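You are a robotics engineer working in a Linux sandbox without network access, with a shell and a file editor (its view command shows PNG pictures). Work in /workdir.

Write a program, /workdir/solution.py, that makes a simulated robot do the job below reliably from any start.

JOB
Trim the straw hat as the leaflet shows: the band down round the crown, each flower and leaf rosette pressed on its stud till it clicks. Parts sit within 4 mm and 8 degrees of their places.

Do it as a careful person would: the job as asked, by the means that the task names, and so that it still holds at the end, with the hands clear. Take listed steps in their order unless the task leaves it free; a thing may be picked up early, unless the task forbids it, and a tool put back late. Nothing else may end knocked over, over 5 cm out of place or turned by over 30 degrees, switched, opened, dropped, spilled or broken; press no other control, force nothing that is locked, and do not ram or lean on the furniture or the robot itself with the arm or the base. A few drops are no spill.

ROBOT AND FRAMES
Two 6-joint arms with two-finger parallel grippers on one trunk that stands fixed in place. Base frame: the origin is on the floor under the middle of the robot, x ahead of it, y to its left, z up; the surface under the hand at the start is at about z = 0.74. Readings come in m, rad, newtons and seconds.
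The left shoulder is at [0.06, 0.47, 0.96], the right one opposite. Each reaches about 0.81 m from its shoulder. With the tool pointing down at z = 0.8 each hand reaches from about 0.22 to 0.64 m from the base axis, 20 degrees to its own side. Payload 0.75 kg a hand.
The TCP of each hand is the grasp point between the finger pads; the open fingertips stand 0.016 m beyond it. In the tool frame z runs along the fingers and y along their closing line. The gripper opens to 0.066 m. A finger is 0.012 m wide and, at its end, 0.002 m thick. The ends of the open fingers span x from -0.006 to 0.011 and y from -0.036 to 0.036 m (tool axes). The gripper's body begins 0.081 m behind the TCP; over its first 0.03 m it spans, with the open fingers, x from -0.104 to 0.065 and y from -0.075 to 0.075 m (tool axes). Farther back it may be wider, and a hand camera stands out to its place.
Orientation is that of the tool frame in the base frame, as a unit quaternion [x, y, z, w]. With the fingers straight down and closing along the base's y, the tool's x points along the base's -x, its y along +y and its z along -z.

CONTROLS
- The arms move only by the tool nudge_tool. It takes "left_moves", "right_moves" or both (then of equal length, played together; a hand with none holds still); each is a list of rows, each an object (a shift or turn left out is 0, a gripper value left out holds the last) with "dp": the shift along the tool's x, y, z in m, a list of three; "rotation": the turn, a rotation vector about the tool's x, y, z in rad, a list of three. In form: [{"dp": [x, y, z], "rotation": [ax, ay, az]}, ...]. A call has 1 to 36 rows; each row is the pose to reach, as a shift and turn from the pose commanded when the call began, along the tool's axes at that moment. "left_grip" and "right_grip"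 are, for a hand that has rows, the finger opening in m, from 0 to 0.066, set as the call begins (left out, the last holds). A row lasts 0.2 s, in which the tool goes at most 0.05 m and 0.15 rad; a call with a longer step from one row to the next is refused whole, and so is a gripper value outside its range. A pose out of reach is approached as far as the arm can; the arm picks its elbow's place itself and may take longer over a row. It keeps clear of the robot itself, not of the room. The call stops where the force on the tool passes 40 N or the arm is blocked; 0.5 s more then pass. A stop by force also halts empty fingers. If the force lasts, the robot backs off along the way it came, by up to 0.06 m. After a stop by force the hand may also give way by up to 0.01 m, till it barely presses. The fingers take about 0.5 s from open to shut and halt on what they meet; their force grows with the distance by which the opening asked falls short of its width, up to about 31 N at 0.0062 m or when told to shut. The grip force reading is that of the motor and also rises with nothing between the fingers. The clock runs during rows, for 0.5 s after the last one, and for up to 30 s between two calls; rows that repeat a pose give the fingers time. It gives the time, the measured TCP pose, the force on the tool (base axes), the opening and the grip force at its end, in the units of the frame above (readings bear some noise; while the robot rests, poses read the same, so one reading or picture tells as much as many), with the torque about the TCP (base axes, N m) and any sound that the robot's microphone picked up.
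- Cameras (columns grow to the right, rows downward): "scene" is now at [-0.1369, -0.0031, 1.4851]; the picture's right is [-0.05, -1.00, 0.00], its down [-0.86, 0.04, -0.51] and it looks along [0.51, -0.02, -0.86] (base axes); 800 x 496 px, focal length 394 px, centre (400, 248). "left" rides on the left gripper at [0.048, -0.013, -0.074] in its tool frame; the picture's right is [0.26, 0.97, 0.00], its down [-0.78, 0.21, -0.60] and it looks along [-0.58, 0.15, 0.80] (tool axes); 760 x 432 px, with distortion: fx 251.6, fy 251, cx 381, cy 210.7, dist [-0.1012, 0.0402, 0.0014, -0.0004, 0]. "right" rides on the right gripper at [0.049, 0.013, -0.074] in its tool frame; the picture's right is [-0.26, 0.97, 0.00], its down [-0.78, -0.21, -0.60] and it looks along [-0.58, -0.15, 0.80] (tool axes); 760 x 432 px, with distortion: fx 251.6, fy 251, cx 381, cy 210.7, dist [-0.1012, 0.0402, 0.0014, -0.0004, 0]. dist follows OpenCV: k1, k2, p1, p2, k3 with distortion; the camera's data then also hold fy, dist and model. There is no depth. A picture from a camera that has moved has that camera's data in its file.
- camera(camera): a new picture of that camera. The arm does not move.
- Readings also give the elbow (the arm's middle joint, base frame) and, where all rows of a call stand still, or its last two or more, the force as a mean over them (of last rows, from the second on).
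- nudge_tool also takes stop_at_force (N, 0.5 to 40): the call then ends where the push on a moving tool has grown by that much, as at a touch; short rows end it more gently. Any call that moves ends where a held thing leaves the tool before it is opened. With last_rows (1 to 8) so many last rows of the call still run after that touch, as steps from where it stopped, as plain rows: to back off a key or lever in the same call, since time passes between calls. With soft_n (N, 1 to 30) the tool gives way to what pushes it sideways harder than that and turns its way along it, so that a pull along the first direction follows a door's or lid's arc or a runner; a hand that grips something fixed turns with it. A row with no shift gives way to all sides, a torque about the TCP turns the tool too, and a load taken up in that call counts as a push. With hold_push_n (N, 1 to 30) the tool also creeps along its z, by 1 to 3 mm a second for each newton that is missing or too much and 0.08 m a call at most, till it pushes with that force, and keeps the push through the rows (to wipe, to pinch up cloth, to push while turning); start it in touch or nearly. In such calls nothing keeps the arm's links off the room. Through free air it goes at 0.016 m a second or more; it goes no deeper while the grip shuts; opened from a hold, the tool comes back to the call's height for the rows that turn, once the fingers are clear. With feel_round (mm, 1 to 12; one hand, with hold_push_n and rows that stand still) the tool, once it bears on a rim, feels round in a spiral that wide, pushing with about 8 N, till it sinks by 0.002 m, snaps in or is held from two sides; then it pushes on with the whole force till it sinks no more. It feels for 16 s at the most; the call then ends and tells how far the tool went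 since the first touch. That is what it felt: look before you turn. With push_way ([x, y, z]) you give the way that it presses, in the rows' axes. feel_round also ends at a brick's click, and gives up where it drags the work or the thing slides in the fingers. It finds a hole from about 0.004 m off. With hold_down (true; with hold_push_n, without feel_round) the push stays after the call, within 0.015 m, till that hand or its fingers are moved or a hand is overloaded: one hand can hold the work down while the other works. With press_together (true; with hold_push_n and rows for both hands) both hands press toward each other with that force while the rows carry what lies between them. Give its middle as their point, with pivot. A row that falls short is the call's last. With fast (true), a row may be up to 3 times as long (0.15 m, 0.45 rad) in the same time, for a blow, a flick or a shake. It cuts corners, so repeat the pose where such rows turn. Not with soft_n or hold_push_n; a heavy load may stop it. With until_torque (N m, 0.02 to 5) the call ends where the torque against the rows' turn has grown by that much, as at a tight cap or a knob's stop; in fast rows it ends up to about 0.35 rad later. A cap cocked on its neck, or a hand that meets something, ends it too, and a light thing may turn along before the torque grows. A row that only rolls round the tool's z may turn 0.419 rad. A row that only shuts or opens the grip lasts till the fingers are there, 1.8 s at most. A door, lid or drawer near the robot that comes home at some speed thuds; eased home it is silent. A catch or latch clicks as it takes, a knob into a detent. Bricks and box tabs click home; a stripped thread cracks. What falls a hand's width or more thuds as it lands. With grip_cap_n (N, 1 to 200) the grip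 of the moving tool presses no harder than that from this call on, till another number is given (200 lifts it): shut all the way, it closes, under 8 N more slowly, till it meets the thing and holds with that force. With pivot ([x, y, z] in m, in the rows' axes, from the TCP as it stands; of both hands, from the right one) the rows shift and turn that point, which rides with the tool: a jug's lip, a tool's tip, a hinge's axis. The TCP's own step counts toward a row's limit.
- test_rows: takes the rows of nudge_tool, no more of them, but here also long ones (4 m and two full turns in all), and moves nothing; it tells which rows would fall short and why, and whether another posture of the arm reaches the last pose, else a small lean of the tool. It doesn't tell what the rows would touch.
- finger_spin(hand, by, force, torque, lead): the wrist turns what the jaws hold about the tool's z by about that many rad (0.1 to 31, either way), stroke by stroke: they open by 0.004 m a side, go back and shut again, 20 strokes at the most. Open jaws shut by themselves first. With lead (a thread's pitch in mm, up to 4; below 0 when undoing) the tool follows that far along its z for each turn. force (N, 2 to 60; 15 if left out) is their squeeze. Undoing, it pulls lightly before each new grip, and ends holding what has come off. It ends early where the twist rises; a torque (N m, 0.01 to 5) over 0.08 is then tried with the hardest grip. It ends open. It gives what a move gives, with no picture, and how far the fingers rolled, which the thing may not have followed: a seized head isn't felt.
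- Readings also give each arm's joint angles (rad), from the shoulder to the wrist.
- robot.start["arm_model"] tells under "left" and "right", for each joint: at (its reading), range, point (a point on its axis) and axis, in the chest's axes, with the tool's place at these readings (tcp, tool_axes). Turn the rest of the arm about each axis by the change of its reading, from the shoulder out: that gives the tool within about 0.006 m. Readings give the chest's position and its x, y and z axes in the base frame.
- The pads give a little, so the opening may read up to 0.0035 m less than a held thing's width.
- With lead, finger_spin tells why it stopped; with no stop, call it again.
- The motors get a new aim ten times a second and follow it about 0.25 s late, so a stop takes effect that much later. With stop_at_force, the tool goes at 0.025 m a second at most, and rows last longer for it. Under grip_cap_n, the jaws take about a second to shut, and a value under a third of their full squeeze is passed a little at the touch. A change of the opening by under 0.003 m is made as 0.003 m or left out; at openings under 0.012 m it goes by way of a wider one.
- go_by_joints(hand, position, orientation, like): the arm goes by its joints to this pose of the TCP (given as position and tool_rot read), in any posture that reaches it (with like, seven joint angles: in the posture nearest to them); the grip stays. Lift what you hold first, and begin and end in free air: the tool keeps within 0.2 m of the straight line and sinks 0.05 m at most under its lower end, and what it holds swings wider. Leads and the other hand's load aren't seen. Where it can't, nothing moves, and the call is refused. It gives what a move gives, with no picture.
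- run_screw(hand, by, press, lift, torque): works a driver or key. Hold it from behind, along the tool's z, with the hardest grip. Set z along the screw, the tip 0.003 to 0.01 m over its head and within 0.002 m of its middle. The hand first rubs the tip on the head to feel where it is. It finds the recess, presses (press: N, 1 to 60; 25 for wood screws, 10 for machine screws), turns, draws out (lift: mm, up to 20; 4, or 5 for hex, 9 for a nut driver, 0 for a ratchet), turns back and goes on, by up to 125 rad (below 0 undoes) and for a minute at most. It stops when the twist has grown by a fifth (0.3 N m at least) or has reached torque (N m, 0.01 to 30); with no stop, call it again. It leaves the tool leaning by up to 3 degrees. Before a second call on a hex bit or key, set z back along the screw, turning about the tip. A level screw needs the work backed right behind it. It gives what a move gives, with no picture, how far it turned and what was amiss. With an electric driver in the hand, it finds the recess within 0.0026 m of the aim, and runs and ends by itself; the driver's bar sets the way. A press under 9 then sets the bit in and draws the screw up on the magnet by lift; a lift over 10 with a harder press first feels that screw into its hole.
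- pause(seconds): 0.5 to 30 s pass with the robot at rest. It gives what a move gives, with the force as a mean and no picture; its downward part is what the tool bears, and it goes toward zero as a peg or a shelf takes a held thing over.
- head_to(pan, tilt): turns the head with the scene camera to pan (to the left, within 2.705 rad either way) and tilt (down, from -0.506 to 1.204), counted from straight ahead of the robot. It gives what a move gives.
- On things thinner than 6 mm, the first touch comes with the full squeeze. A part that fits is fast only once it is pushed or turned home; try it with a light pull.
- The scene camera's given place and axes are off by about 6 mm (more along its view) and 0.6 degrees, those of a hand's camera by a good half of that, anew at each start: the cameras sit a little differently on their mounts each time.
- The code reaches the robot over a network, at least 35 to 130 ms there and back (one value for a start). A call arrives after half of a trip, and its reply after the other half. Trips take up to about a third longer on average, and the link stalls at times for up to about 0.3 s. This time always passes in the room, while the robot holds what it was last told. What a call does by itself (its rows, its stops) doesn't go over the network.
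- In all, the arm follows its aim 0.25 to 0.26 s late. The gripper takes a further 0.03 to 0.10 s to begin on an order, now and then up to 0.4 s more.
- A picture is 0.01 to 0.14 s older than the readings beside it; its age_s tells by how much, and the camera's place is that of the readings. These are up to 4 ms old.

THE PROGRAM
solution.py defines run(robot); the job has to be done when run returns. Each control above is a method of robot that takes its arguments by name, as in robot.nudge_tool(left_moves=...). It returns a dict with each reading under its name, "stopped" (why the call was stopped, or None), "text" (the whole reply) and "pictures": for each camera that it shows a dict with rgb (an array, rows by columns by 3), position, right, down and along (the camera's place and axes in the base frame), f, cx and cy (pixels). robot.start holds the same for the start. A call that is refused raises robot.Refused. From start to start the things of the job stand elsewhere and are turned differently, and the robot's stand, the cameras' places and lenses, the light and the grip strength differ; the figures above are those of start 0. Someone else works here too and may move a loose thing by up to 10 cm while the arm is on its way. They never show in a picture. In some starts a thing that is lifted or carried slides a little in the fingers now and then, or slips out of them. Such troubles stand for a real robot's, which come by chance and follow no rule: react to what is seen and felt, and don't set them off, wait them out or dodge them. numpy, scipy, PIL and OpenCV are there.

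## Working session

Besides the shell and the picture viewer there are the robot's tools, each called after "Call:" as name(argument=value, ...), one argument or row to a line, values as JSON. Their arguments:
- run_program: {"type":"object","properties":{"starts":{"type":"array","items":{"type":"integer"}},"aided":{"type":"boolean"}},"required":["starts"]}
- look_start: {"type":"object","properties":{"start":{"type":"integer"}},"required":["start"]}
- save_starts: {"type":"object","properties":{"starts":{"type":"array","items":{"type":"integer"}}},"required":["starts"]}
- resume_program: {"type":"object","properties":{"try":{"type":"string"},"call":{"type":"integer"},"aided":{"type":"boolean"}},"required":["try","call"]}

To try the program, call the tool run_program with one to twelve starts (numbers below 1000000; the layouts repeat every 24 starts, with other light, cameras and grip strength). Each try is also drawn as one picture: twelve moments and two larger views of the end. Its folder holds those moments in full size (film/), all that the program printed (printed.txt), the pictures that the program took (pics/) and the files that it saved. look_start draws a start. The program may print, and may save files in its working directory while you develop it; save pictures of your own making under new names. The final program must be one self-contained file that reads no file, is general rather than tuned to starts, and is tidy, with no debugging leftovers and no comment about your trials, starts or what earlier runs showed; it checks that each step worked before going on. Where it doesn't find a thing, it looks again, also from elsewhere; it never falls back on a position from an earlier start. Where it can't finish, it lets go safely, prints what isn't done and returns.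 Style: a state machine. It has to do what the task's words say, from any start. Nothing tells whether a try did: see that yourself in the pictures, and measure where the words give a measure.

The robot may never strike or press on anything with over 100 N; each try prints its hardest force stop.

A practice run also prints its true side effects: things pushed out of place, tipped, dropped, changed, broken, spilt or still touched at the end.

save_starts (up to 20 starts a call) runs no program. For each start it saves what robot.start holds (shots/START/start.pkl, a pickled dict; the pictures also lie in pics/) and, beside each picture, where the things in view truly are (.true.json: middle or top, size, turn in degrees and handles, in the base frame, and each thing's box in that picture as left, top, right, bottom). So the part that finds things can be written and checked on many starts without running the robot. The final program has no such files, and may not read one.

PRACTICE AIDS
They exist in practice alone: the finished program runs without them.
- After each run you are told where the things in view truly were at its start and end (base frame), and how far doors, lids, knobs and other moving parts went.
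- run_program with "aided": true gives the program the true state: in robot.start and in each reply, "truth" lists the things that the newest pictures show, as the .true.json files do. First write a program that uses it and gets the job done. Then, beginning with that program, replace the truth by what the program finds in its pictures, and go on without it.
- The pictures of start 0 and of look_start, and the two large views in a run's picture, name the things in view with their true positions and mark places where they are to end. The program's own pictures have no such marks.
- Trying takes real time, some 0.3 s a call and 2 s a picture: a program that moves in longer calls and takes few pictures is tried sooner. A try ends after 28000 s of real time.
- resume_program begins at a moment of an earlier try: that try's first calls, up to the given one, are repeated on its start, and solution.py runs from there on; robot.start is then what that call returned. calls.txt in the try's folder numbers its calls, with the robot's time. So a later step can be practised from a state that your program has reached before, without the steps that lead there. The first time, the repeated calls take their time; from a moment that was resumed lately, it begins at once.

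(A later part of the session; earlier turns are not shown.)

```bash
cd /workdir/dev; cat src/a_geometry.py src/b1_vision.py
```

```text
"""Trims a straw hat: the band goes down round the crown, then each flower onto its stud.

The hand cameras find everything. The hat's known shape serves to correct the arms' models, and
a state machine (Job) works through the leaflet's steps and checks each of them.
"""
from collections import Counter, namedtuple
from itertools import product

import cv2
import numpy as np
from scipy.ndimage import gaussian_filter1d, map_coordinates
from scipy.optimize import least_squares, minimize
from scipy.spatial.transform import Rotation

# Sizes in metres; heights count from the table top unless they name it.
TABLE = 0.74
BRIM_RADIUS, BRIM_HEIGHT = 0.150, 0.004
CROWN_RADIUS, CROWN_HEIGHT = 0.085, 0.076
CROWN_SHOULDER = 0.062   # from here down the crown has its full width
HAT_PROFILE = np.array(
    [[0.148, 0.0], [0.150, 0.002], [0.148, 0.004]]
    + [[0.085 - 0.002 * u, 0.004 + 0.068 * u] for u in np.linspace(0, 1, 8)]
    + [[0.078, 0.076]])
STUD_CIRCLE, STUD_STEP = 0.120, np.pi / 6
STUD_DISC_RADIUS, STUD_DISC_HEIGHT = 0.007, 0.0044
PIN_HEIGHT, SEAT_HEIGHT = 0.011, 0.0048
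FOOT_RADIUS, WIDEST, SIDE_TILT = 0.009, 0.020, 1.08
BAND_RADIUS, BAND_HEIGHT, BAND_HOME = 0.0875, 0.032, 0.020
LEAFLET_WIDTH, LEAFLET_HEIGHT, LEAFLET_SLANT = 0.42, 0.265, 0.5
STAND_EDGE, STAND_HEIGHT, SIDE_WALL = 0.18, 0.115, -0.625

# The kinds of flower in the leaflet's order, with their studs counted from the middle one.
Kind = namedtuple("Kind", "name width height middle studs")
RED = Kind("red rose", 0.046, 0.036, 0.0225, (0,))
WHITE = Kind("white blossom", 0.039, 0.022, 0.0175, (-1, 1))
PINK = Kind("pink rose", 0.040, 0.032, 0.021, (-2, 2))
BLUE = Kind("blue anemone", 0.039, 0.022, 0.018, (-3, 3))
LEAF = Kind("leaf rosette", 0.043, 0.024, 0.017, (-4, 4))
KIND_ON = {stud: kind for kind in (RED, WHITE, PINK, BLUE, LEAF) for stud in kind.studs}

UP = np.array([0.0, 0.0, 1.0])
FINGERS_DOWN = np.diag([-1.0, 1.0, -1.0])


class Trouble(Exception):
    """A step did not work out."""


def require(condition, problem):
    if not condition:
        raise Trouble(problem)


def expm(vector):
    return Rotation.from_rotvec(vector).as_matrix()


def logm(matrix):
    return Rotation.from_matrix(matrix).as_rotvec()


def orthonormal(matrix):
    u, _, v = np.linalg.svd(matrix)
    return u @ v


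def unit(vectors):
    return vectors / (np.linalg.norm(vectors, axis=-1, keepdims=True) + 1e-12)


def wrap(angle):
    return (angle + np.pi) % (2 * np.pi) - np.pi


def heading(angle):
    return np.array([np.cos(angle), np.sin(angle), 0.0])


def bearing(vector):
    return np.arctan2(vector[1], vector[0])


def above(point, height):
    return np.array([point[0], point[1], TABLE + height])


def apart(first, second):
    """The level distance between two points."""
    return np.linalg.norm(np.asarray(first)[..., :2] - np.asarray(second)[..., :2], axis=-1)


def tool_axes(yaw, lean=0.0):
    """The tool whose camera faces along yaw, its fingers leaning that way from straight down."""
    return expm(yaw * UP) @ expm([0.0, -lean, 0.0]) @ FINGERS_DOWN


def sample(image, pixels):
    return map_coordinates(image, [pixels[..., 1], pixels[..., 0]], order=1, mode="nearest")


def stud_point(hat, index, height=STUD_DISC_HEIGHT):
    """A stud of the hat at (x, y, direction of the middle stud); index runs from -4 to 4."""
    return above(hat, height) + STUD_CIRCLE * heading(hat[2] + index * STUD_STEP)


class View:
    """A picture with its camera's axes (as columns) and place."""

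    def __init__(self, picture, axes=None, place=None):
        self.picture = picture
        self.rgb = picture["rgb"]
        if axes is None:
            axes = orthonormal(np.array([picture["right"], picture["down"], picture["along"]]).T)
            place = np.array(picture["position"], float)
        self.axes, self.place = axes, place
        self.focal = np.array([picture["f"], picture.get("fy", picture["f"])])
        self.centre = np.array([picture["cx"], picture["cy"]])
        self.distortion = np.array(picture.get("dist", np.zeros(5)), float)

    def shifted(self, change):
        """The same picture with the camera moved by change[:3] and turned by change[3:]."""
        return View(self.picture, expm(change[3:]) @ self.axes, self.place + change[:3])

    def project(self, points):
        local = (np.asarray(points) - self.place) @ self.axes
        depth = np.maximum(local[..., 2], 1e-3)
        x, y = local[..., 0] / depth, local[..., 1] / depth
        k1, k2, p1, p2, k3 = self.distortion
        r2 = np.minimum(x * x + y * y, 6.0)
        gain = 1 + r2 * (k1 + r2 * (k2 + r2 * k3))
        x, y = (x * gain + 2 * p1 * x * y + p2 * (r2 + 2 * x * x),
                y * gain + p1 * (r2 + 2 * y * y) + 2 * p2 * x * y)
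        return np.stack([x, y], -1) * self.focal + self.centre

    def contains(self, pixels, margin=6):
        size = np.array(self.rgb.shape[1::-1])
        return np.all((pixels > margin) & (pixels < size - 1 - margin), axis=-1)

    def shows(self, pixels, margin=2):
        """Whether these pixels lie in the picture and clear of the fingers."""
        inside = self.contains(pixels, margin)
        spots = np.where(inside[..., None], pixels, 0).astype(int)
        return inside & ~self.picture["fingers"][spots[..., 1], spots[..., 0]]

    def marks(self, mask):
        """A mask as 1 and -1, with 0 where the fingers cover it."""
        return np.where(self.picture["fingers"], 0.0, 2.0 * mask - 1.0)

    def tints(self, blur=1.2):
        """How much redder and how much bluer than green each pixel is, as logarithms."""
        level = np.log(cv2.GaussianBlur(self.rgb.astype(np.float32), (0, 0), blur) + 3)
        return level[..., 0] - level[..., 1], level[..., 2] - level[..., 1]

    def local_rays(self, pixels):
        if len(pixels) == 0:
            return np.zeros((0, 3))
        normal = (np.asarray(pixels, float) - self.centre) / self.focal
        normal = cv2.undistortPointsIter(normal.reshape(-1, 1, 2), np.eye(3), self.distortion,
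                                         None, None, (3, 30, 1e-9)).reshape(-1, 2)
        return unit(np.c_[normal, np.ones(len(normal))])

    def on_level(self, pixels, height):
        """Where the rays of these pixels meet the level at this height."""
        rays = self.local_rays(pixels) @ self.axes.T
        reach = (TABLE + height - self.place[2]) / np.minimum(rays[:, 2], -1e-3)
        return self.place + rays * reach[:, None]

    def plan(self, middle, half, step, image=None):
        """The level square round a point as a picture: columns along x, rows along y."""
        count = int(round(half / step))
        x, y = np.meshgrid(*[np.arange(-count, count + 1) * step] * 2)
        pixels = self.project(middle + np.dstack([x, y, np.zeros_like(x)])).astype(np.float32)
        image = self.rgb if image is None else image
        return cv2.remap(image.astype(np.float32), pixels[..., 0], pixels[..., 1], cv2.INTER_LINEAR)


# ---------------------------------------------------------------- the cameras

def colour_gains(view):
    """The gains on red, green and blue that make the table grey."""
    pixels = view.project([[x, y, TABLE] for x in np.arange(0.25, 0.7, 0.01) for y in np.arange(-0.55, 0.4, 0.01)])
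    columns, rows = pixels[view.contains(pixels)].astype(int).T
    colours = view.rgb[rows, columns].astype(np.float32)
    colours = colours[(colours.min(1) > 60) & (colours.max(1) < np.minimum(1.45 * colours.min(1), 250))]
    if len(colours) < 30:
        return np.ones(3, np.float32)
    return np.median(colours[:, 1:2] / colours, axis=0)


def finger_edges(gap):
    """The finger edges that the hand camera sees: (start, end, side), in the tool frame."""
    edges = []
    for side in (-1, 1):
        def corner(x, y, z):
            return np.array([x / 1000, side * (gap / 2 + y / 1000), z / 1000])
        edges += [(corner(-15.56, 3.75, -24.74), corner(-1.27, -0.17, 15.26), side),
                  (corner(-1.27, -0.17, 15.26), corner(8.42, -0.17, 15.26), side),
                  (corner(8.42, 2.12, 15.26), corner(11.78, 8.59, -0.74), side)]
    return edges


def edge_offsets(profiles, offsets, span):
    """The sub-pixel place and the height of the steepest rise along each profile."""
    rise = profiles[:, span:] - profiles[:, :-span]
    weight = np.clip(rise - 0.6 * rise.max(1, keepdims=True), 0, None)
    middles = (offsets[span:] + offsets[:-span]) / 2
    return (weight * middles).sum(1) / (weight.sum(1) + 1e-9), rise.max(1)


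def fit_camera_mount(view, gap):
    """Corrects a view in the tool frame by its empty fingers. Gives (view, share of edge found)."""
    edges = finger_edges(gap)
    points, normals, owner = [], [], []
    for index, (start, end, side) in enumerate(edges):
        shares = np.linspace(0.2, 0.8, 10) if index % 3 == 1 else np.linspace(0.08, 0.92, 24)
        line = start + (end - start) * shares[:, None]
        way = unit(view.project(line + 0.01 * (end - start)) - view.project(line))
        points.append(line)
        normals.append(side * np.c_[way[:, 1], -way[:, 0]])
        owner += [index] * len(line)
    points, normals, owner = np.vstack(points), np.vstack(normals), np.array(owner)
    grey = cv2.GaussianBlur(view.rgb.astype(np.float32).mean(2), (0, 0), 0.6)
    table = np.median(sample(grey, view.project(np.mgrid[-0.03:0.02:9j, -0.02:0.02:9j, 0:1].reshape(3, -1).T)))
    background = np.clip((grey / table - 0.55) / 0.2, 0, 1)

    def on_silhouette(pixels, normals):
        return sample(background, pixels + 4 * normals) - sample(background, pixels - 4 * normals)

    steps = np.arange(-0.015, 0.0151, 0.0015)
    shifts = np.stack(np.meshgrid(steps, steps, steps), -1).reshape(-1, 3)
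    scores = on_silhouette(view.project(points[None, ::2] - shifts[:, None]), normals[::2]).mean(1)
    change = np.r_[shifts[scores.argmax()], np.zeros(3)]

    def misfit(change, rays, lines):
        moved = view.shifted(change)
        planes = unit(np.array([np.cross(a - moved.place, b - moved.place) for a, b, _ in edges]))
        return np.r_[np.sum((rays @ moved.axes.T) * planes[lines], 1) * view.focal[0],
                     change / np.repeat([0.016, 0.013], 3)]

    for width in (7, 4, 3):
        pixels = view.shifted(change).project(points)
        offsets = np.arange(-width, width + 0.01, 0.25)
        profiles = sample(grey, pixels[:, None] + normals[:, None] * offsets[:, None])
        found, rise = edge_offsets(profiles, offsets, 8)
        pixels += normals * found[:, None]
        good = (rise > 12) & (on_silhouette(pixels, normals) > 0.5)
        rays = view.local_rays(pixels[good])
        fit = least_squares(misfit, change, args=(rays, owner[good]), loss="cauchy", f_scale=0.5,
                            x_scale="jac")
        change = fit.x
    return view.shifted(change), np.sum(np.abs(fit.fun[:-6]) < 0.6) / len(points)


def finger_mask(mount, gap):
    """Where the fingers cover the picture of a view in the tool frame."""
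    mask = np.zeros(mount.rgb.shape[:2], np.uint8)
    for side in (-1, 1):
        points = [[x, side * (gap / 2 + out), 0.017 - back] for back in np.linspace(0, 0.075, 16)
                  for x in (-0.003 - 0.38 * back, 0.010 + 0.21 * back) for out in (-0.001, 0.004 + 0.55 * back)]
        cv2.fillConvexPoly(mask, cv2.convexHull(mount.project(points).astype(np.int32)), 1)
    return mask > 0


# ---------------------------------------------------------------- the table from above

PLAN_MIDDLE, PLAN_HALF, PLAN_STEP = np.array([0.5, -0.05]), 0.55, 0.005


def table_plan(views, images, height):
    """The mean of the views' images, laid on a level; pixels of value 0 do not count."""
    plans = np.array([view.plan(above(PLAN_MIDDLE, height), PLAN_HALF, PLAN_STEP, image)
                      for view, image in zip(views, images)])
    return plans.sum(0) / (np.abs(plans).sum(0) + 0.5)


def disc(radius):
    steps = np.arange(-32, 33) * PLAN_STEP
    return (np.hypot(*np.meshgrid(steps, steps)) < radius).astype(np.float32)


def peak(plan, height):
    row, column = np.unravel_index(plan.argmax(), plan.shape)
    return above(PLAN_MIDDLE - PLAN_HALF + PLAN_STEP * np.array([column, row]), height)


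# ---------------------------------------------------------------- the hat

def spot_hat(views):
    """The rough middle of the round patch of straw colour, or None."""
    masks = [view.marks((blue < -0.3) & (np.abs(red - 0.1) < 0.2))
             for view in views for red, blue in [view.tints()]]
    round_patch = disc(BRIM_RADIUS)
    score = cv2.filter2D(table_plan(views, masks, 0.02), -1, round_patch / round_patch.sum())
    return peak(score, 0.0)[:2] if score.max() > 0.15 else None


def straw_outline(view, hat):
    """Rays (camera frame) along the hat's outline where the bare table lies behind it."""
    image = cv2.GaussianBlur(view.rgb.astype(np.float32), (0, 0), 0.6)
    yellow = np.log((image[..., 1] + 8) / (image[..., 2] + 8))
    light = image.mean(2)
    plain = (light > 65) & (yellow < 0.25)
    if plain.sum() < 500:
        return np.zeros((0, 3))
    table = np.median(yellow[plain])
    mask = cv2.morphologyEx(((yellow > table + 0.25) & (light > 33)).astype(np.uint8),
                            cv2.MORPH_OPEN, np.ones((3, 3)))
    tint = image[..., 1] - image[..., 2] * np.exp(table)
    offsets = np.arange(-5, 5.01, 0.25)
    outline = [np.zeros((0, 2))]
    for contour in cv2.findContours(mask, cv2.RETR_EXTERNAL, cv2.CHAIN_APPROX_NONE)[0]:
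        area = cv2.contourArea(contour, True)
        if abs(area) < 3000:
            continue
        line = gaussian_filter1d(contour[:, 0].astype(float), 3, axis=0, mode="wrap")
        way = unit(np.roll(line, -1, 0) - np.roll(line, 1, 0))
        outward = np.sign(area) * np.c_[way[:, 1], -way[:, 0]]
        across = line[:, None] + outward[:, None] * offsets[:, None]
        profiles = sample(tint, across)
        found, _ = edge_offsets(-profiles, offsets, 4)
        good = ((sample(light, across[:, -1]) > 55) & (np.abs(profiles[:, -1]) < 8)
                & (np.abs(found) < 3) & view.contains(line))
        outline.append((line + outward * found[:, None])[good][::3])
    rays = view.local_rays(np.vstack(outline))
    return rays[np.abs(outline_misfit(view, rays, hat, metric=True)) < 0.13]


def outline_misfit(view, rays, hat, metric=False):
    """How far outside the hat's surface each ray passes, in pixels or in metres."""
    rays = rays @ view.axes.T
    reach = (TABLE + HAT_PROFILE[:, 1] - view.place[2]) / np.minimum(rays[:, 2:], -1e-3)
    spots = view.place[:2] + rays[:, None, :2] * reach[..., None] - hat[:2]
    outside = np.linalg.norm(spots, axis=2) - HAT_PROFILE[:, 0]
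    row, nearest = np.arange(len(rays)), outside.argmin(1)
    if metric:
        return outside[row, nearest]
    radial = unit(spots[row, nearest])
    normal = unit(np.cross(np.c_[-radial[:, 1], radial[:, 0], np.zeros(len(rays))], rays))
    slant = np.abs(np.sum(normal[:, :2] * radial, 1))
    return outside[row, nearest] * slant / reach[row, nearest] * view.focal[0]


def find_stud(view, guess, search):
    """Looks for the rim of a stud's disc near a point. Gives its middle, or None."""
    step = 0.0004
    patch = view.plan(guess, search + 0.011, step)
    level = np.log(cv2.GaussianBlur(patch, (0, 0), 1.0) + 8)
    colour = np.dstack([level[..., 1] - level[..., 2], level[..., 0] - level[..., 1], level[..., 1]])
    usable = ((patch[..., 0] > 22) & (colour[..., 0] > -0.15) & (colour[..., 1] > -0.04)
              & (view.plan(guess, search + 0.011, step, view.picture["fingers"]) < 0.5))
    usable = cv2.erode(usable.astype(np.uint8), np.ones((7, 7))) > 0
    if usable.mean() < 0.3:
        return None
    grain = np.vstack([(colour[5:] - colour[:-5])[usable[5:] & usable[:-5]],
                       (colour[:, 5:] - colour[:, :-5])[usable[:, 5:] & usable[:, :-5]]])
    typical = grain
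    for _ in range(4):
        whiten = np.linalg.cholesky(np.linalg.inv(typical.T @ typical / len(typical) + 2e-5 * np.eye(3)))
        typical = grain[np.sum((grain @ whiten) ** 2, 1) < 9]
    colour, usable = (colour @ whiten).astype(np.float32), usable.astype(np.float32)

    count = int(round(search / step))
    corner = patch.shape[0] // 2 - count

    def displaced(image, offset):
        warp = np.c_[np.eye(2), corner + offset / step]
        return cv2.warpAffine(image, warp, (2 * count + 1,) * 2,
                              flags=cv2.INTER_LINEAR | cv2.WARP_INVERSE_MAP)

    sight = guess - view.place
    pin_hides_rim = np.linalg.norm(sight[:2]) > -0.4 * sight[2]
    scores = []
    for angle in np.arange(32) * np.pi / 16:
        way = heading(angle)[:2]
        if pin_hides_rim and way @ unit(sight[:2]) > 0.85:
            continue
        jump = (displaced(colour, way * (STUD_DISC_RADIUS + 0.0007))
                - displaced(colour, way * (STUD_DISC_RADIUS - 0.0007)))
        scores.append(displaced(usable, way * STUD_DISC_RADIUS) * np.log1p(np.sum(jump ** 2, 2) / 3))
    score = cv2.GaussianBlur(np.mean(scores, 0), (0, 0), 0.7)
    row, column = np.unravel_index(score.argmax(), score.shape)
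    if min(row, column) == 0 or max(row, column) == 2 * count or score.max() - np.median(score) < 1.15:
        return None
    peak = [index + 0.5 * (a - c) / (a - 2 * b + c) - count
            for index, (a, b, c) in ((column, score[row, column - 1:column + 2]),
                                     (row, score[row - 1:row + 2, column]))]
    return guess + step * np.r_[peak, 0.0]


def behind_crown(view, hat, points):
    """Whether the crown stands between the camera and these points."""
    start, way = points[..., :2] - hat[:2], view.place[:2] - points[..., :2]
    top = (TABLE + CROWN_HEIGHT - points[..., 2]) / (view.place[2] - points[..., 2])
    nearest = np.clip(-np.sum(start * way, -1) / (np.sum(way * way, -1) + 1e-12), 0, np.maximum(top, 0))
    return (top > 0) & (np.linalg.norm(start + way * nearest[..., None], axis=-1) < CROWN_RADIUS - 0.001)


def in_sight(view, hat, point):
    """Whether a view shows the brim round this point well enough to tell a stud there."""
    around = point + 0.009 * np.array([heading(angle) for angle in np.arange(6) * np.pi / 3])
    return (np.linalg.norm(point - view.place) < 0.27 and view.shows(view.project(around)).all()
            and not behind_crown(view, hat, around).any())


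def stud_near(view, hat, guess, search):
    """A stud close to a point, if one shows on the circle of studs; else None."""
    stud = find_stud(view, guess, search) if in_sight(view, hat, guess) else None
    return stud if stud is not None and abs(apart(stud, hat) - STUD_CIRCLE) < 0.003 else None


def centre_hat(views, guess):
    """The hat's middle near a guess, by its outline in well placed views; None without a fit."""
    outlines = [straw_outline(view, guess) for view in views]
    if sum(map(len, outlines)) < 40:
        return None

    def misfit(middle):
        return np.concatenate([outline_misfit(view, rays, middle) for view, rays in zip(views, outlines)])

    middle = guess[:2]
    for scale in (10, 1.5):
        fit = least_squares(misfit, middle, loss="cauchy", f_scale=scale, x_scale=0.001)
        middle = fit.x
    return middle if np.sum(np.abs(fit.fun) < 2.5) > max(30, 0.4 * len(fit.fun)) else None


def locate_hat(views, guess):
    """The hat's middle, sought near a guess and then wherever the views show straw; or None."""
    middle = centre_hat(views, guess)
    rough = spot_hat(views) if middle is None or apart(middle, guess) > 0.012 else None
    return middle if rough is None else centre_hat(views, rough)


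def hat_direction(views, middle, flowers, expected=None):
    """The direction of the middle stud, by the studs, flowers and bare places on the brim; or None.

    An expected direction settles what the views leave open.
    """
    placed = [flower for flower in flowers if abs(apart(flower.spot, middle) - STUD_CIRCLE) < 0.008]
    studs = [stud_near(view, middle, stud_point([*middle, 0.0], index), 0.017)
             for view in views for index in np.arange(0, 12, 0.5)]
    marks = [stud for stud in studs if stud is not None] * 3 + [flower.spot for flower in placed]
    if len(marks) < 5:
        return None
    phases = np.array([12 * bearing(mark[:2] - middle) for mark in marks])
    phase = np.angle(np.sum(np.exp(1j * phases)))
    hat = np.r_[middle, (phase + np.median(wrap(phases - phase))) / 12]

    scores = np.zeros(12)
    if expected is not None:
        scores += 1.6 * (np.abs(wrap(hat[2] + np.arange(12) * STUD_STEP - expected)) < 0.18)
    for slot in range(12):
        point, indices = stud_point(hat, slot), (slot - np.arange(12) + 6) % 12 - 6
        near = [flower for flower in flowers if apart(flower.spot, point) < 0.04]
        for flower in near:
            if apart(flower.spot, point) < 0.012:
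                scores += [2 * (KIND_ON.get(index) is flower.kind) for index in indices]
        if not near:
            votes = [-0.4 if stud_near(view, hat, point, 0.007) is None else 1.0
                     for view in views if in_sight(view, hat, point)]
            scores += np.clip(sum(votes), -1, 1) * np.where(np.abs(indices) <= 4, 1, -1)
    second, best = np.argsort(scores)[-2:]
    return hat[2] + best * STUD_STEP if scores[best] - scores[second] > 1.5 else None


def fit_hat(view, hat, doubt, free_studs=()):
    """Places a hand camera against the hat by its outline and its free studs.

    doubt is the expected error of the view's place and turn. Gives the corrected view and the
    information matrix that the picture holds on it; None without a good fit.
    """
    rays = straw_outline(view, hat)
    if len(rays) < 40:
        return None
    seen = {}

    def misfit(change):
        moved = view.shifted(change)
        studs = [2 * (moved.project(stud_point(hat, index)) - pixel) for index, pixel in seen.items()]
        return np.concatenate([outline_misfit(moved, rays, hat)] + studs
                              + [0.3 * change / np.repeat(doubt, 3)])

    def solve(change, scales):
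        for scale in scales:
            fit = least_squares(misfit, change, loss="cauchy", f_scale=scale, x_scale="jac", max_nfev=25)
            change = fit.x
        return fit

    fit = solve(np.zeros(6), (8, 2, 0.5))
    rays = rays[np.abs(fit.fun[:len(rays)]) < 1.0]
    if len(rays) < 40:
        return None
    moved = view.shifted(fit.x)
    turns = {}
    for index in free_studs:
        guess = stud_point(hat, index)
        stud = stud_near(moved, hat, guess, 0.01)
        if stud is not None:
            seen[index] = moved.project(stud)
            turns[index] = wrap(bearing(guess[:2] - hat[:2]) - bearing(stud[:2] - hat[:2]))
    change = fit.x
    if seen:
        turn = sorted(turns.values())[len(turns) // 2]
        seen = {index: pixel for index, pixel in seen.items() if abs(turns[index] - turn) < 0.02}
        spin, middle = expm(turn * UP), above(hat, 0.0)
        change = np.r_[middle + spin @ (moved.place - middle) - view.place, logm(spin @ expm(change[3:]))]
    fit = solve(change, (2, 0.7))
    slope = fit.jac[:-6]
    return view.shifted(fit.x), slope.T @ slope / 0.3 ** 2


# ---------------------------------------------------------------- a flower in the fingers

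def find_foot(view, guess, search):
    """Finds the middle of the underside of an upright flower's green foot by its front rim, or None."""
    image = cv2.GaussianBlur(view.rgb.astype(np.float32), (0, 0), 0.6)
    soft = cv2.GaussianBlur(image, (0, 0), 1.0) + 6
    green = np.clip(np.log(soft[..., 1] / np.maximum(0.93 * soft[..., 0], 1.15 * soft[..., 2])), -0.05, 0.2)
    sight = unit(guess - view.place)
    side = unit(np.cross(UP, sight))
    angles = bearing(-sight) + np.radians(np.arange(-84, 85, 4))
    rim = FOOT_RADIUS * np.array([heading(angle) for angle in angles])

    def outline(middle):
        pixels = view.project(middle + rim)
        way = unit(np.gradient(pixels, axis=0))
        outward = np.c_[way[:, 1], -way[:, 0]]
        return pixels, outward * np.sign(np.sum(outward * (pixels - view.project(middle))))

    steps = np.arange(-search, search + 1e-6, 0.0005)
    shifts = (steps[:, None, None] * side + steps[None, :, None] * np.cross(sight, side)).reshape(-1, 3)
    outward = outline(guess)[1][5:-5]
    pixels = view.project(guess + shifts[:, None] + rim[5:-5])
    score = (sample(green, pixels - 2.5 * outward) - sample(green, pixels + 2.5 * outward)).mean(1)
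    if score.max() < 0.09:
        return None
    middle = guess + shifts[score.argmax()]

    def misfit(middle, edges):
        pixels, outward = outline(middle)
        return np.r_[np.sum((edges - pixels) * outward, 1)[good], 30 * (middle - guess) @ sight]

    for width in (4, 3, 3):
        pixels, outward = outline(middle)
        offsets = np.arange(-width, width + 0.01, 0.25)
        across = pixels[:, None] + outward[:, None] * offsets[:, None]
        found, rise = edge_offsets(sample(image[..., 0] + image[..., 1], across), offsets, 6)
        edges = pixels + outward * found[:, None]
        beyond = sample(soft[..., 1], edges + 3 * outward) / sample(soft[..., 0], edges + 3 * outward)
        good = ((sample(green, edges - 2.5 * outward) > 0.04) & (beyond > 0.65) & (beyond < 1.08)
                & (rise > 0.4 * np.median(rise)))
        if good.sum() < 18:
            return None
        fit = least_squares(misfit, middle, args=(edges,), loss="cauchy", f_scale=0.4, x_scale=0.001)
        middle = fit.x
    return middle if np.sum(np.abs(fit.fun) < 0.6) >= 18 else None
```

```bash
cd /workdir/dev; cat src/b2_things.py
```

```text
# ---------------------------------------------------------------- the things on the table

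Flower = namedtuple("Flower", "kind spot doubt")
Lie = namedtuple("Lie", "score middle tilt toward")   # middle: that of the flower's widest part


def petal_masks(view):
    """For each kind of flower but the red rose, which the pink one stands for, the pixels of its colour."""
    red, blue = view.tints()
    pale = (blue < -0.055) & (blue > -0.36) & (np.abs(red - 0.06) < 0.08)
    masks = {PINK: (red > 0.35) & (blue > -0.2), LEAF: (red < -0.15) & (blue < -0.25),
             BLUE: blue - red > 0.33, WHITE: pale}
    return {kind: cv2.morphologyEx(cv2.morphologyEx(mask.astype(np.uint8), cv2.MORPH_OPEN, np.ones((3, 3))),
                                   cv2.MORPH_CLOSE, np.ones((5, 5))) for kind, mask in masks.items()}


def foot_mask(view):
    """The pixels that have the green of a flower's foot."""
    red, blue = view.tints(0.8)
    green = (red > -0.28) & (red < -0.1) & (blue < -0.3)
    return cv2.morphologyEx(green.astype(np.uint8), cv2.MORPH_OPEN, np.ones((3, 3))) > 0


def find_flowers(view, hat):
    """The flowers that a view shows whole, each with the spot that it stands on."""
    flowers, blue, feet = [], view.tints()[1], foot_mask(view)
    for kind, mask in petal_masks(view).items():
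        for contour in cv2.findContours(mask, cv2.RETR_EXTERNAL, cv2.CHAIN_APPROX_NONE)[0]:
            if len(contour) < 40 or view.shows(contour[:, 0]).mean() < 0.9:
                continue
            hull = cv2.convexHull(contour)
            inside = cv2.fillConvexPoly(np.zeros_like(mask), hull, 1) > 0
            beside = cv2.polylines(np.zeros_like(mask), [hull], True, 1, 2 + len(contour) // 12) > 0
            foot_shows = kind is not LEAF and feet[beside].mean() > 0.04
            yellow_heart = blue[inside].min() < -0.4
            if mask[inside].mean() < 0.45 or (kind is WHITE and not yellow_heart and not foot_shows):
                continue
            colour = view.rgb[inside & (mask > 0)].mean(0)
            flower = measure_flower(view, hat, RED if colour[0] > 2.7 * colour[1] else kind, hull[:, 0],
                                    0.35 if foot_shows else 0.47)
            if flower is not None:
                flowers.append(flower)
    return flowers


def measure_flower(view, hat, kind, outline, narrowest):
    """The flower that has this outline in a view; None if its size or shape is wrong."""
    rays = view.local_rays(outline) @ view.axes.T
    sight = unit(rays.mean(0))
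    side = unit(np.cross(view.axes[:, 1], sight))
    frame = np.c_[side, np.cross(sight, side)]
    shape = cv2.moments((1000 * rays @ frame / (rays @ sight)[:, None]).astype(np.float32))
    if shape["m00"] < 100 or sight[2] > -0.4:
        return None
    sight = unit(sight + frame @ [shape["m10"], shape["m01"]] / shape["m00"] / 1000)
    for floor, radius in ((CROWN_HEIGHT, CROWN_RADIUS - 0.01), (BRIM_HEIGHT, BRIM_RADIUS), (0.0, np.inf)):
        distance = (TABLE + floor + kind.middle - view.place[2]) / sight[2]
        spot = above(view.place + distance * sight, floor)
        if apart(spot, hat) < radius:
            break
    spread = np.linalg.eigvalsh([[shape["mu20"], shape["mu11"]], [shape["mu11"], shape["mu02"]]])
    narrow, wide = 4 * np.sqrt(np.abs(spread) / shape["m00"]) / 1000 * distance / kind.width
    if narrow < narrowest or not (0.6 if kind is LEAF else 0.72) < wide < 1.3 or (floor == BRIM_HEIGHT and apart(spot, hat) < 0.1):
        return None
    return Flower(kind, spot, distance / -sight[2])


def flower_rings(kind):
    """Points round the foot (two rings) and the head of an upright flower, counted from its widest part."""
    profile = [(FOOT_RADIUS, 0.0), (FOOT_RADIUS, 0.008), (0.36 * kind.width, 0.0115),
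               (0.47 * kind.width, WIDEST), (0.25 * kind.width, kind.height)]
    return np.array([[radius * heading(angle) + (height - WIDEST) * UP for angle in np.arange(16) * np.pi / 8]
                     for radius, height in profile])


def tilted(tilt, toward):
    """The turn that tips an upright thing over toward a direction."""
    return expm(tilt * heading(toward + np.pi / 2))


def flower_evidence(view, kind, middle):
    """For a window round a point: its corner, and how much each pixel speaks for a head and for a foot."""
    pixel = view.project(middle)
    half = 0.045 * view.focal[0] / ((middle - view.place) @ view.axes[:, 2])
    (left, top), (right, bottom) = np.maximum(pixel - half, 0).astype(int), (pixel + half).astype(int)
    window = np.s_[top:bottom, left:right]
    foot, head = foot_mask(view)[window], petal_masks(view)[PINK if kind is RED else kind][window].copy()
    for contour in cv2.findContours(head, cv2.RETR_EXTERNAL, cv2.CHAIN_APPROX_SIMPLE)[0]:
        cv2.fillPoly(head, [cv2.convexHull(contour) if kind is WHITE else contour], 1)
    weight = ~view.picture["fingers"][window] / half ** 2
    return ((left, top), weight * np.where(foot, -0.5, 2.0 * head - 1.0),
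            weight * np.where(foot, 2.5, np.where(head > 0, -0.3, -1.0)))


def fit_flower(views, kind, spot):
    """The ways in which a flower may rest near a spot, the likeliest first."""
    rings = flower_rings(kind)
    views = [view for view in views if view.contains(view.project(spot + WIDEST * UP), 10)]
    evidence = [flower_evidence(view, kind, spot + WIDEST * UP) for view in views]

    def lie(values, tilt):
        turn = tilted(tilt, values[2])
        return spot + np.r_[0.02 * values[:2], -(rings @ turn[2]).min()], turn

    def misfit(values, tilt):
        middle, turn = lie(values, tilt)
        total = 0.0
        for view, (corner, head, foot) in zip(views, evidence):
            pixels = np.round(16 * (view.project(middle + rings @ turn.T) - corner)).astype(np.int32)
            parts = [(pixels[:2], 2), (pixels[1:], 1)]
            canvas = np.zeros(head.shape, np.uint8)
            for part, label in parts[::1 if (view.place - middle) @ turn[:, 2] > -0.012 else -1]:
                cv2.fillConvexPoly(canvas, cv2.convexHull(part.reshape(-1, 2)), label, shift=4)
            total += head[canvas == 1].sum() + foot[canvas == 2].sum()
        return -total / max(len(views), 1)

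    lies = []
    for tilt, toward in [(0.0, 0.0), (np.pi, 0.0)] + [(SIDE_TILT, n * np.pi / 3) for n in range(6)]:
        start = np.array([0.0, 0.0, toward])
        fit = minimize(misfit, start, args=(tilt,), method="Nelder-Mead",
                       options={"initial_simplex": start + 0.3 * np.eye(4, 3), "xatol": 0.02, "fatol": 1.0})
        lies.append(Lie(-fit.fun, lie(fit.x, tilt)[0], tilt, fit.x[2]))
    return sorted(lies, key=lambda lie: -lie.score)


def band_wall(poses):
    """Sections through the wall of bands in these poses (middle, tilt about x and y)."""
    wall = np.array([radius * heading(angle) + height * UP for angle in np.arange(48) * np.pi / 24
                     for radius in (BAND_RADIUS - 0.001, BAND_RADIUS + 0.001)
                     for height in (-BAND_HEIGHT / 2, BAND_HEIGHT / 2)])
    turns = expm(np.c_[poses[:, 3:], np.zeros(len(poses))])
    return (poses[:, None, :3] + wall @ turns.transpose(0, 2, 1)).reshape(len(poses), 48, 4, 3)


def band_colours(view):
    """How blue each pixel is, from 0 to 1, and the logarithm of its red."""
    red, blue = view.tints(0.8)
    return np.clip((blue - red - 0.04) / 0.1, 0, 1), np.log(cv2.GaussianBlur(view.rgb[..., 0], (0, 0), 0.8) + 10)


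def band_edges(view, hat, walls):
    """The corners of these sections as pixels, each with the way across its rim and away from
    the wall, the wall's width in pixels, and whether it shows as an edge of the band."""
    pixels = view.project(walls)
    across = unit(np.roll(pixels, 1, 1) - np.roll(pixels, -1, 1))[..., ::-1] * [1, -1]
    beyond = np.sum(pixels * across, -1, keepdims=True) - across @ pixels.swapaxes(2, 3)
    sign = np.sign(beyond.sum(-1, keepdims=True))
    across, beyond = across * sign, beyond * sign
    shown = (beyond.min(-1) > -0.01) & view.shows(pixels, 8) & ~behind_crown(view, hat, walls - 0.004 * UP)
    return pixels, across, beyond.max(-1), shown


def band_match(view, colours, hat, walls, reach):
    """For each band: how many of its edge points part dark blue from something lighter, and how many show.

    The two sides are compared at reach pixels from the edge.
    """
    blue, light = colours
    pixels, across, width, shown = band_edges(view, hat, walls)
    outer = pixels[shown] + reach * across[shown]
    inner = pixels[shown] - np.minimum(reach, width[shown] / 2)[:, None] * across[shown]
    match = np.zeros(shown.shape)
    match[shown] = (np.tanh(np.maximum(sample(light, outer) - sample(light, inner), 0) / 0.3)
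                    * (0.3 + 0.7 * sample(blue, inner)))
    return np.array([match.sum((1, 2)), shown.sum((1, 2))])


def refine_band(views, colours, hat, pose, doubt):
    """Draws the band's pose onto the steepest edges near its rims."""
    def misfit(change):
        walls = band_wall((pose + change * doubt)[None])
        return np.concatenate([np.sum((view.project(walls[chosen]) - found) * across, 1)
                               for view, chosen, found, across in edges] + [0.5 * change])

    change = np.zeros(5)
    for reach in (8, 5, 3):
        offsets, edges = np.arange(-reach, reach + 0.01, 0.5), []
        for view, (_, light) in zip(views, colours):
            pixels, across, _, chosen = band_edges(view, hat, band_wall((pose + change * doubt)[None]))
            pixels, across = pixels[chosen], across[chosen]
            found, rise = edge_offsets(sample(light, pixels[:, None] + across[:, None] * offsets[:, None]), offsets, 4)
            chosen[chosen] = good = rise > 0.1
            edges.append((view, chosen, (pixels + across * found[:, None])[good], across[good]))
        change = least_squares(misfit, change, loss="cauchy", f_scale=reach / 3, max_nfev=10).x
    return pose + change * doubt


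def fit_band(views, hat, pose, doubt):
    """Fits the band's pose (middle, tilt about x and y) to its edges in the views.

    Gives the share of its outline that was found, and the pose, which is None if that is too little.
    """
    colours = [band_colours(view) for view in views]

    def match(poses, reach):
        walls = band_wall(poses)
        found, shown = sum(band_match(view, colour, hat, walls, reach) for view, colour in zip(views, colours))
        sunk = np.maximum(TABLE - 0.003 - walls[..., 2].min((1, 2)), 0)
        return found - 20 * sunk * shown, shown

    mean, spread = np.zeros(5), np.eye(5)
    chance = np.random.default_rng(0)
    for reach in np.geomspace(8, 2, 10):
        changes = chance.multivariate_normal(mean, spread, 200)
        found, shown = match(pose + changes * doubt, reach)
        best = changes[np.argsort(found - 0.1 * shown - 0.1 * np.sum(changes ** 2, 1))[-20:]]
        mean, spread = best.mean(0), 0.4 * spread + 0.6 * (best - mean).T @ (best - mean) / len(best)
    pose = refine_band(views, colours, hat, pose + mean * doubt, doubt)
    found, shown = match(pose[None], 2)
    share = found[0] / max(shown[0], 25)
    return share, pose if share > 0.3 else None


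def find_band(views, hat):
    """Looks on the crown, then all over the table for the band. Gives its pose, or None."""
    def best_fit(middles):
        fits = [fit_band(sorted(views, key=lambda view: np.linalg.norm(view.place - middle))[:6], hat,
                         np.r_[middle, 0, 0], [0.01, 0.01, 0.01, 0.12, 0.12]) for middle in middles]
        return [(share, pose) for share, pose in fits if pose is not None]

    fits = best_fit([above(hat, 0.06), above(hat, BAND_HOME)])
    if not any(share > 0.5 for share, _ in fits):
        ring = 6 * disc(BAND_RADIUS + 0.006) - 6 * disc(BAND_RADIUS - 0.006) - disc(BAND_RADIUS + 0.03)
        marks = [view.marks(band_colours(view)[0] > 0.5) for view in views]
        middles = [peak(cv2.filter2D(np.maximum(table_plan(views, marks, height), 0), -1, ring), height)
                   for height in (0.016, 0.04, 0.08)]
        fits += best_fit([middle for middle in middles if middle[0] > STAND_EDGE + 0.03 and middle[1] < 0.5])
    return max(fits, key=lambda fit: fit[0], default=(0, None))[1]


def band_point(pose, outward, height):
    """The point of the band's wall that lies this way from its middle and this far above it."""
    return pose[:3] + expm(np.r_[pose[3:], 0.0]) @ (BAND_RADIUS * heading(outward) + height * UP)


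def rim_height(pose):
    """The height of the highest point of the band's lower rim."""
    return pose[2] - TABLE - BAND_HEIGHT / 2 + BAND_RADIUS * np.linalg.norm(pose[3:])


def find_leaflet(views, hat):
    """Finds the leaflet behind the hat by its long lower edge: (x, y, direction of its back) or None."""
    edges = []
    for view in views:
        light = np.log(cv2.GaussianBlur(view.rgb.mean(2), (0, 0), 0.8) + 10)
        level = view.plan(above(PLAN_MIDDLE, 0.0), PLAN_HALF, PLAN_STEP, np.where(view.picture["fingers"], 0, light))
        level[level < 4.0] = np.nan
        edges.append(np.clip(np.roll(level, -2, 1) - np.roll(level, 2, 1), -0.25, 0.25))
    edge = np.nansum(edges, 0) / (np.isfinite(edges).sum(0) + 0.5)
    x = PLAN_MIDDLE[0] - PLAN_HALF + PLAN_STEP * np.arange(edge.shape[1])
    best, leaflet = 0.05, None
    for turn in np.radians(np.arange(-15, 15.1, 1.5)):
        line = np.zeros((101, 101), np.float32)
        end = np.round(LEAFLET_WIDTH / 2 / PLAN_STEP * heading(turn + np.pi / 2)[:2]).astype(int)
        cv2.line(line, (50 - end).tolist(), (50 + end).tolist(), 1.0)
        score = cv2.filter2D(edge, -1, line / line.sum()) * ((x > hat[0] + 0.1) & (x < 0.8))
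        if score.max() > best:
            best, leaflet = score.max(), np.r_[peak(score, 0.0)[:2], turn]
    return leaflet
```

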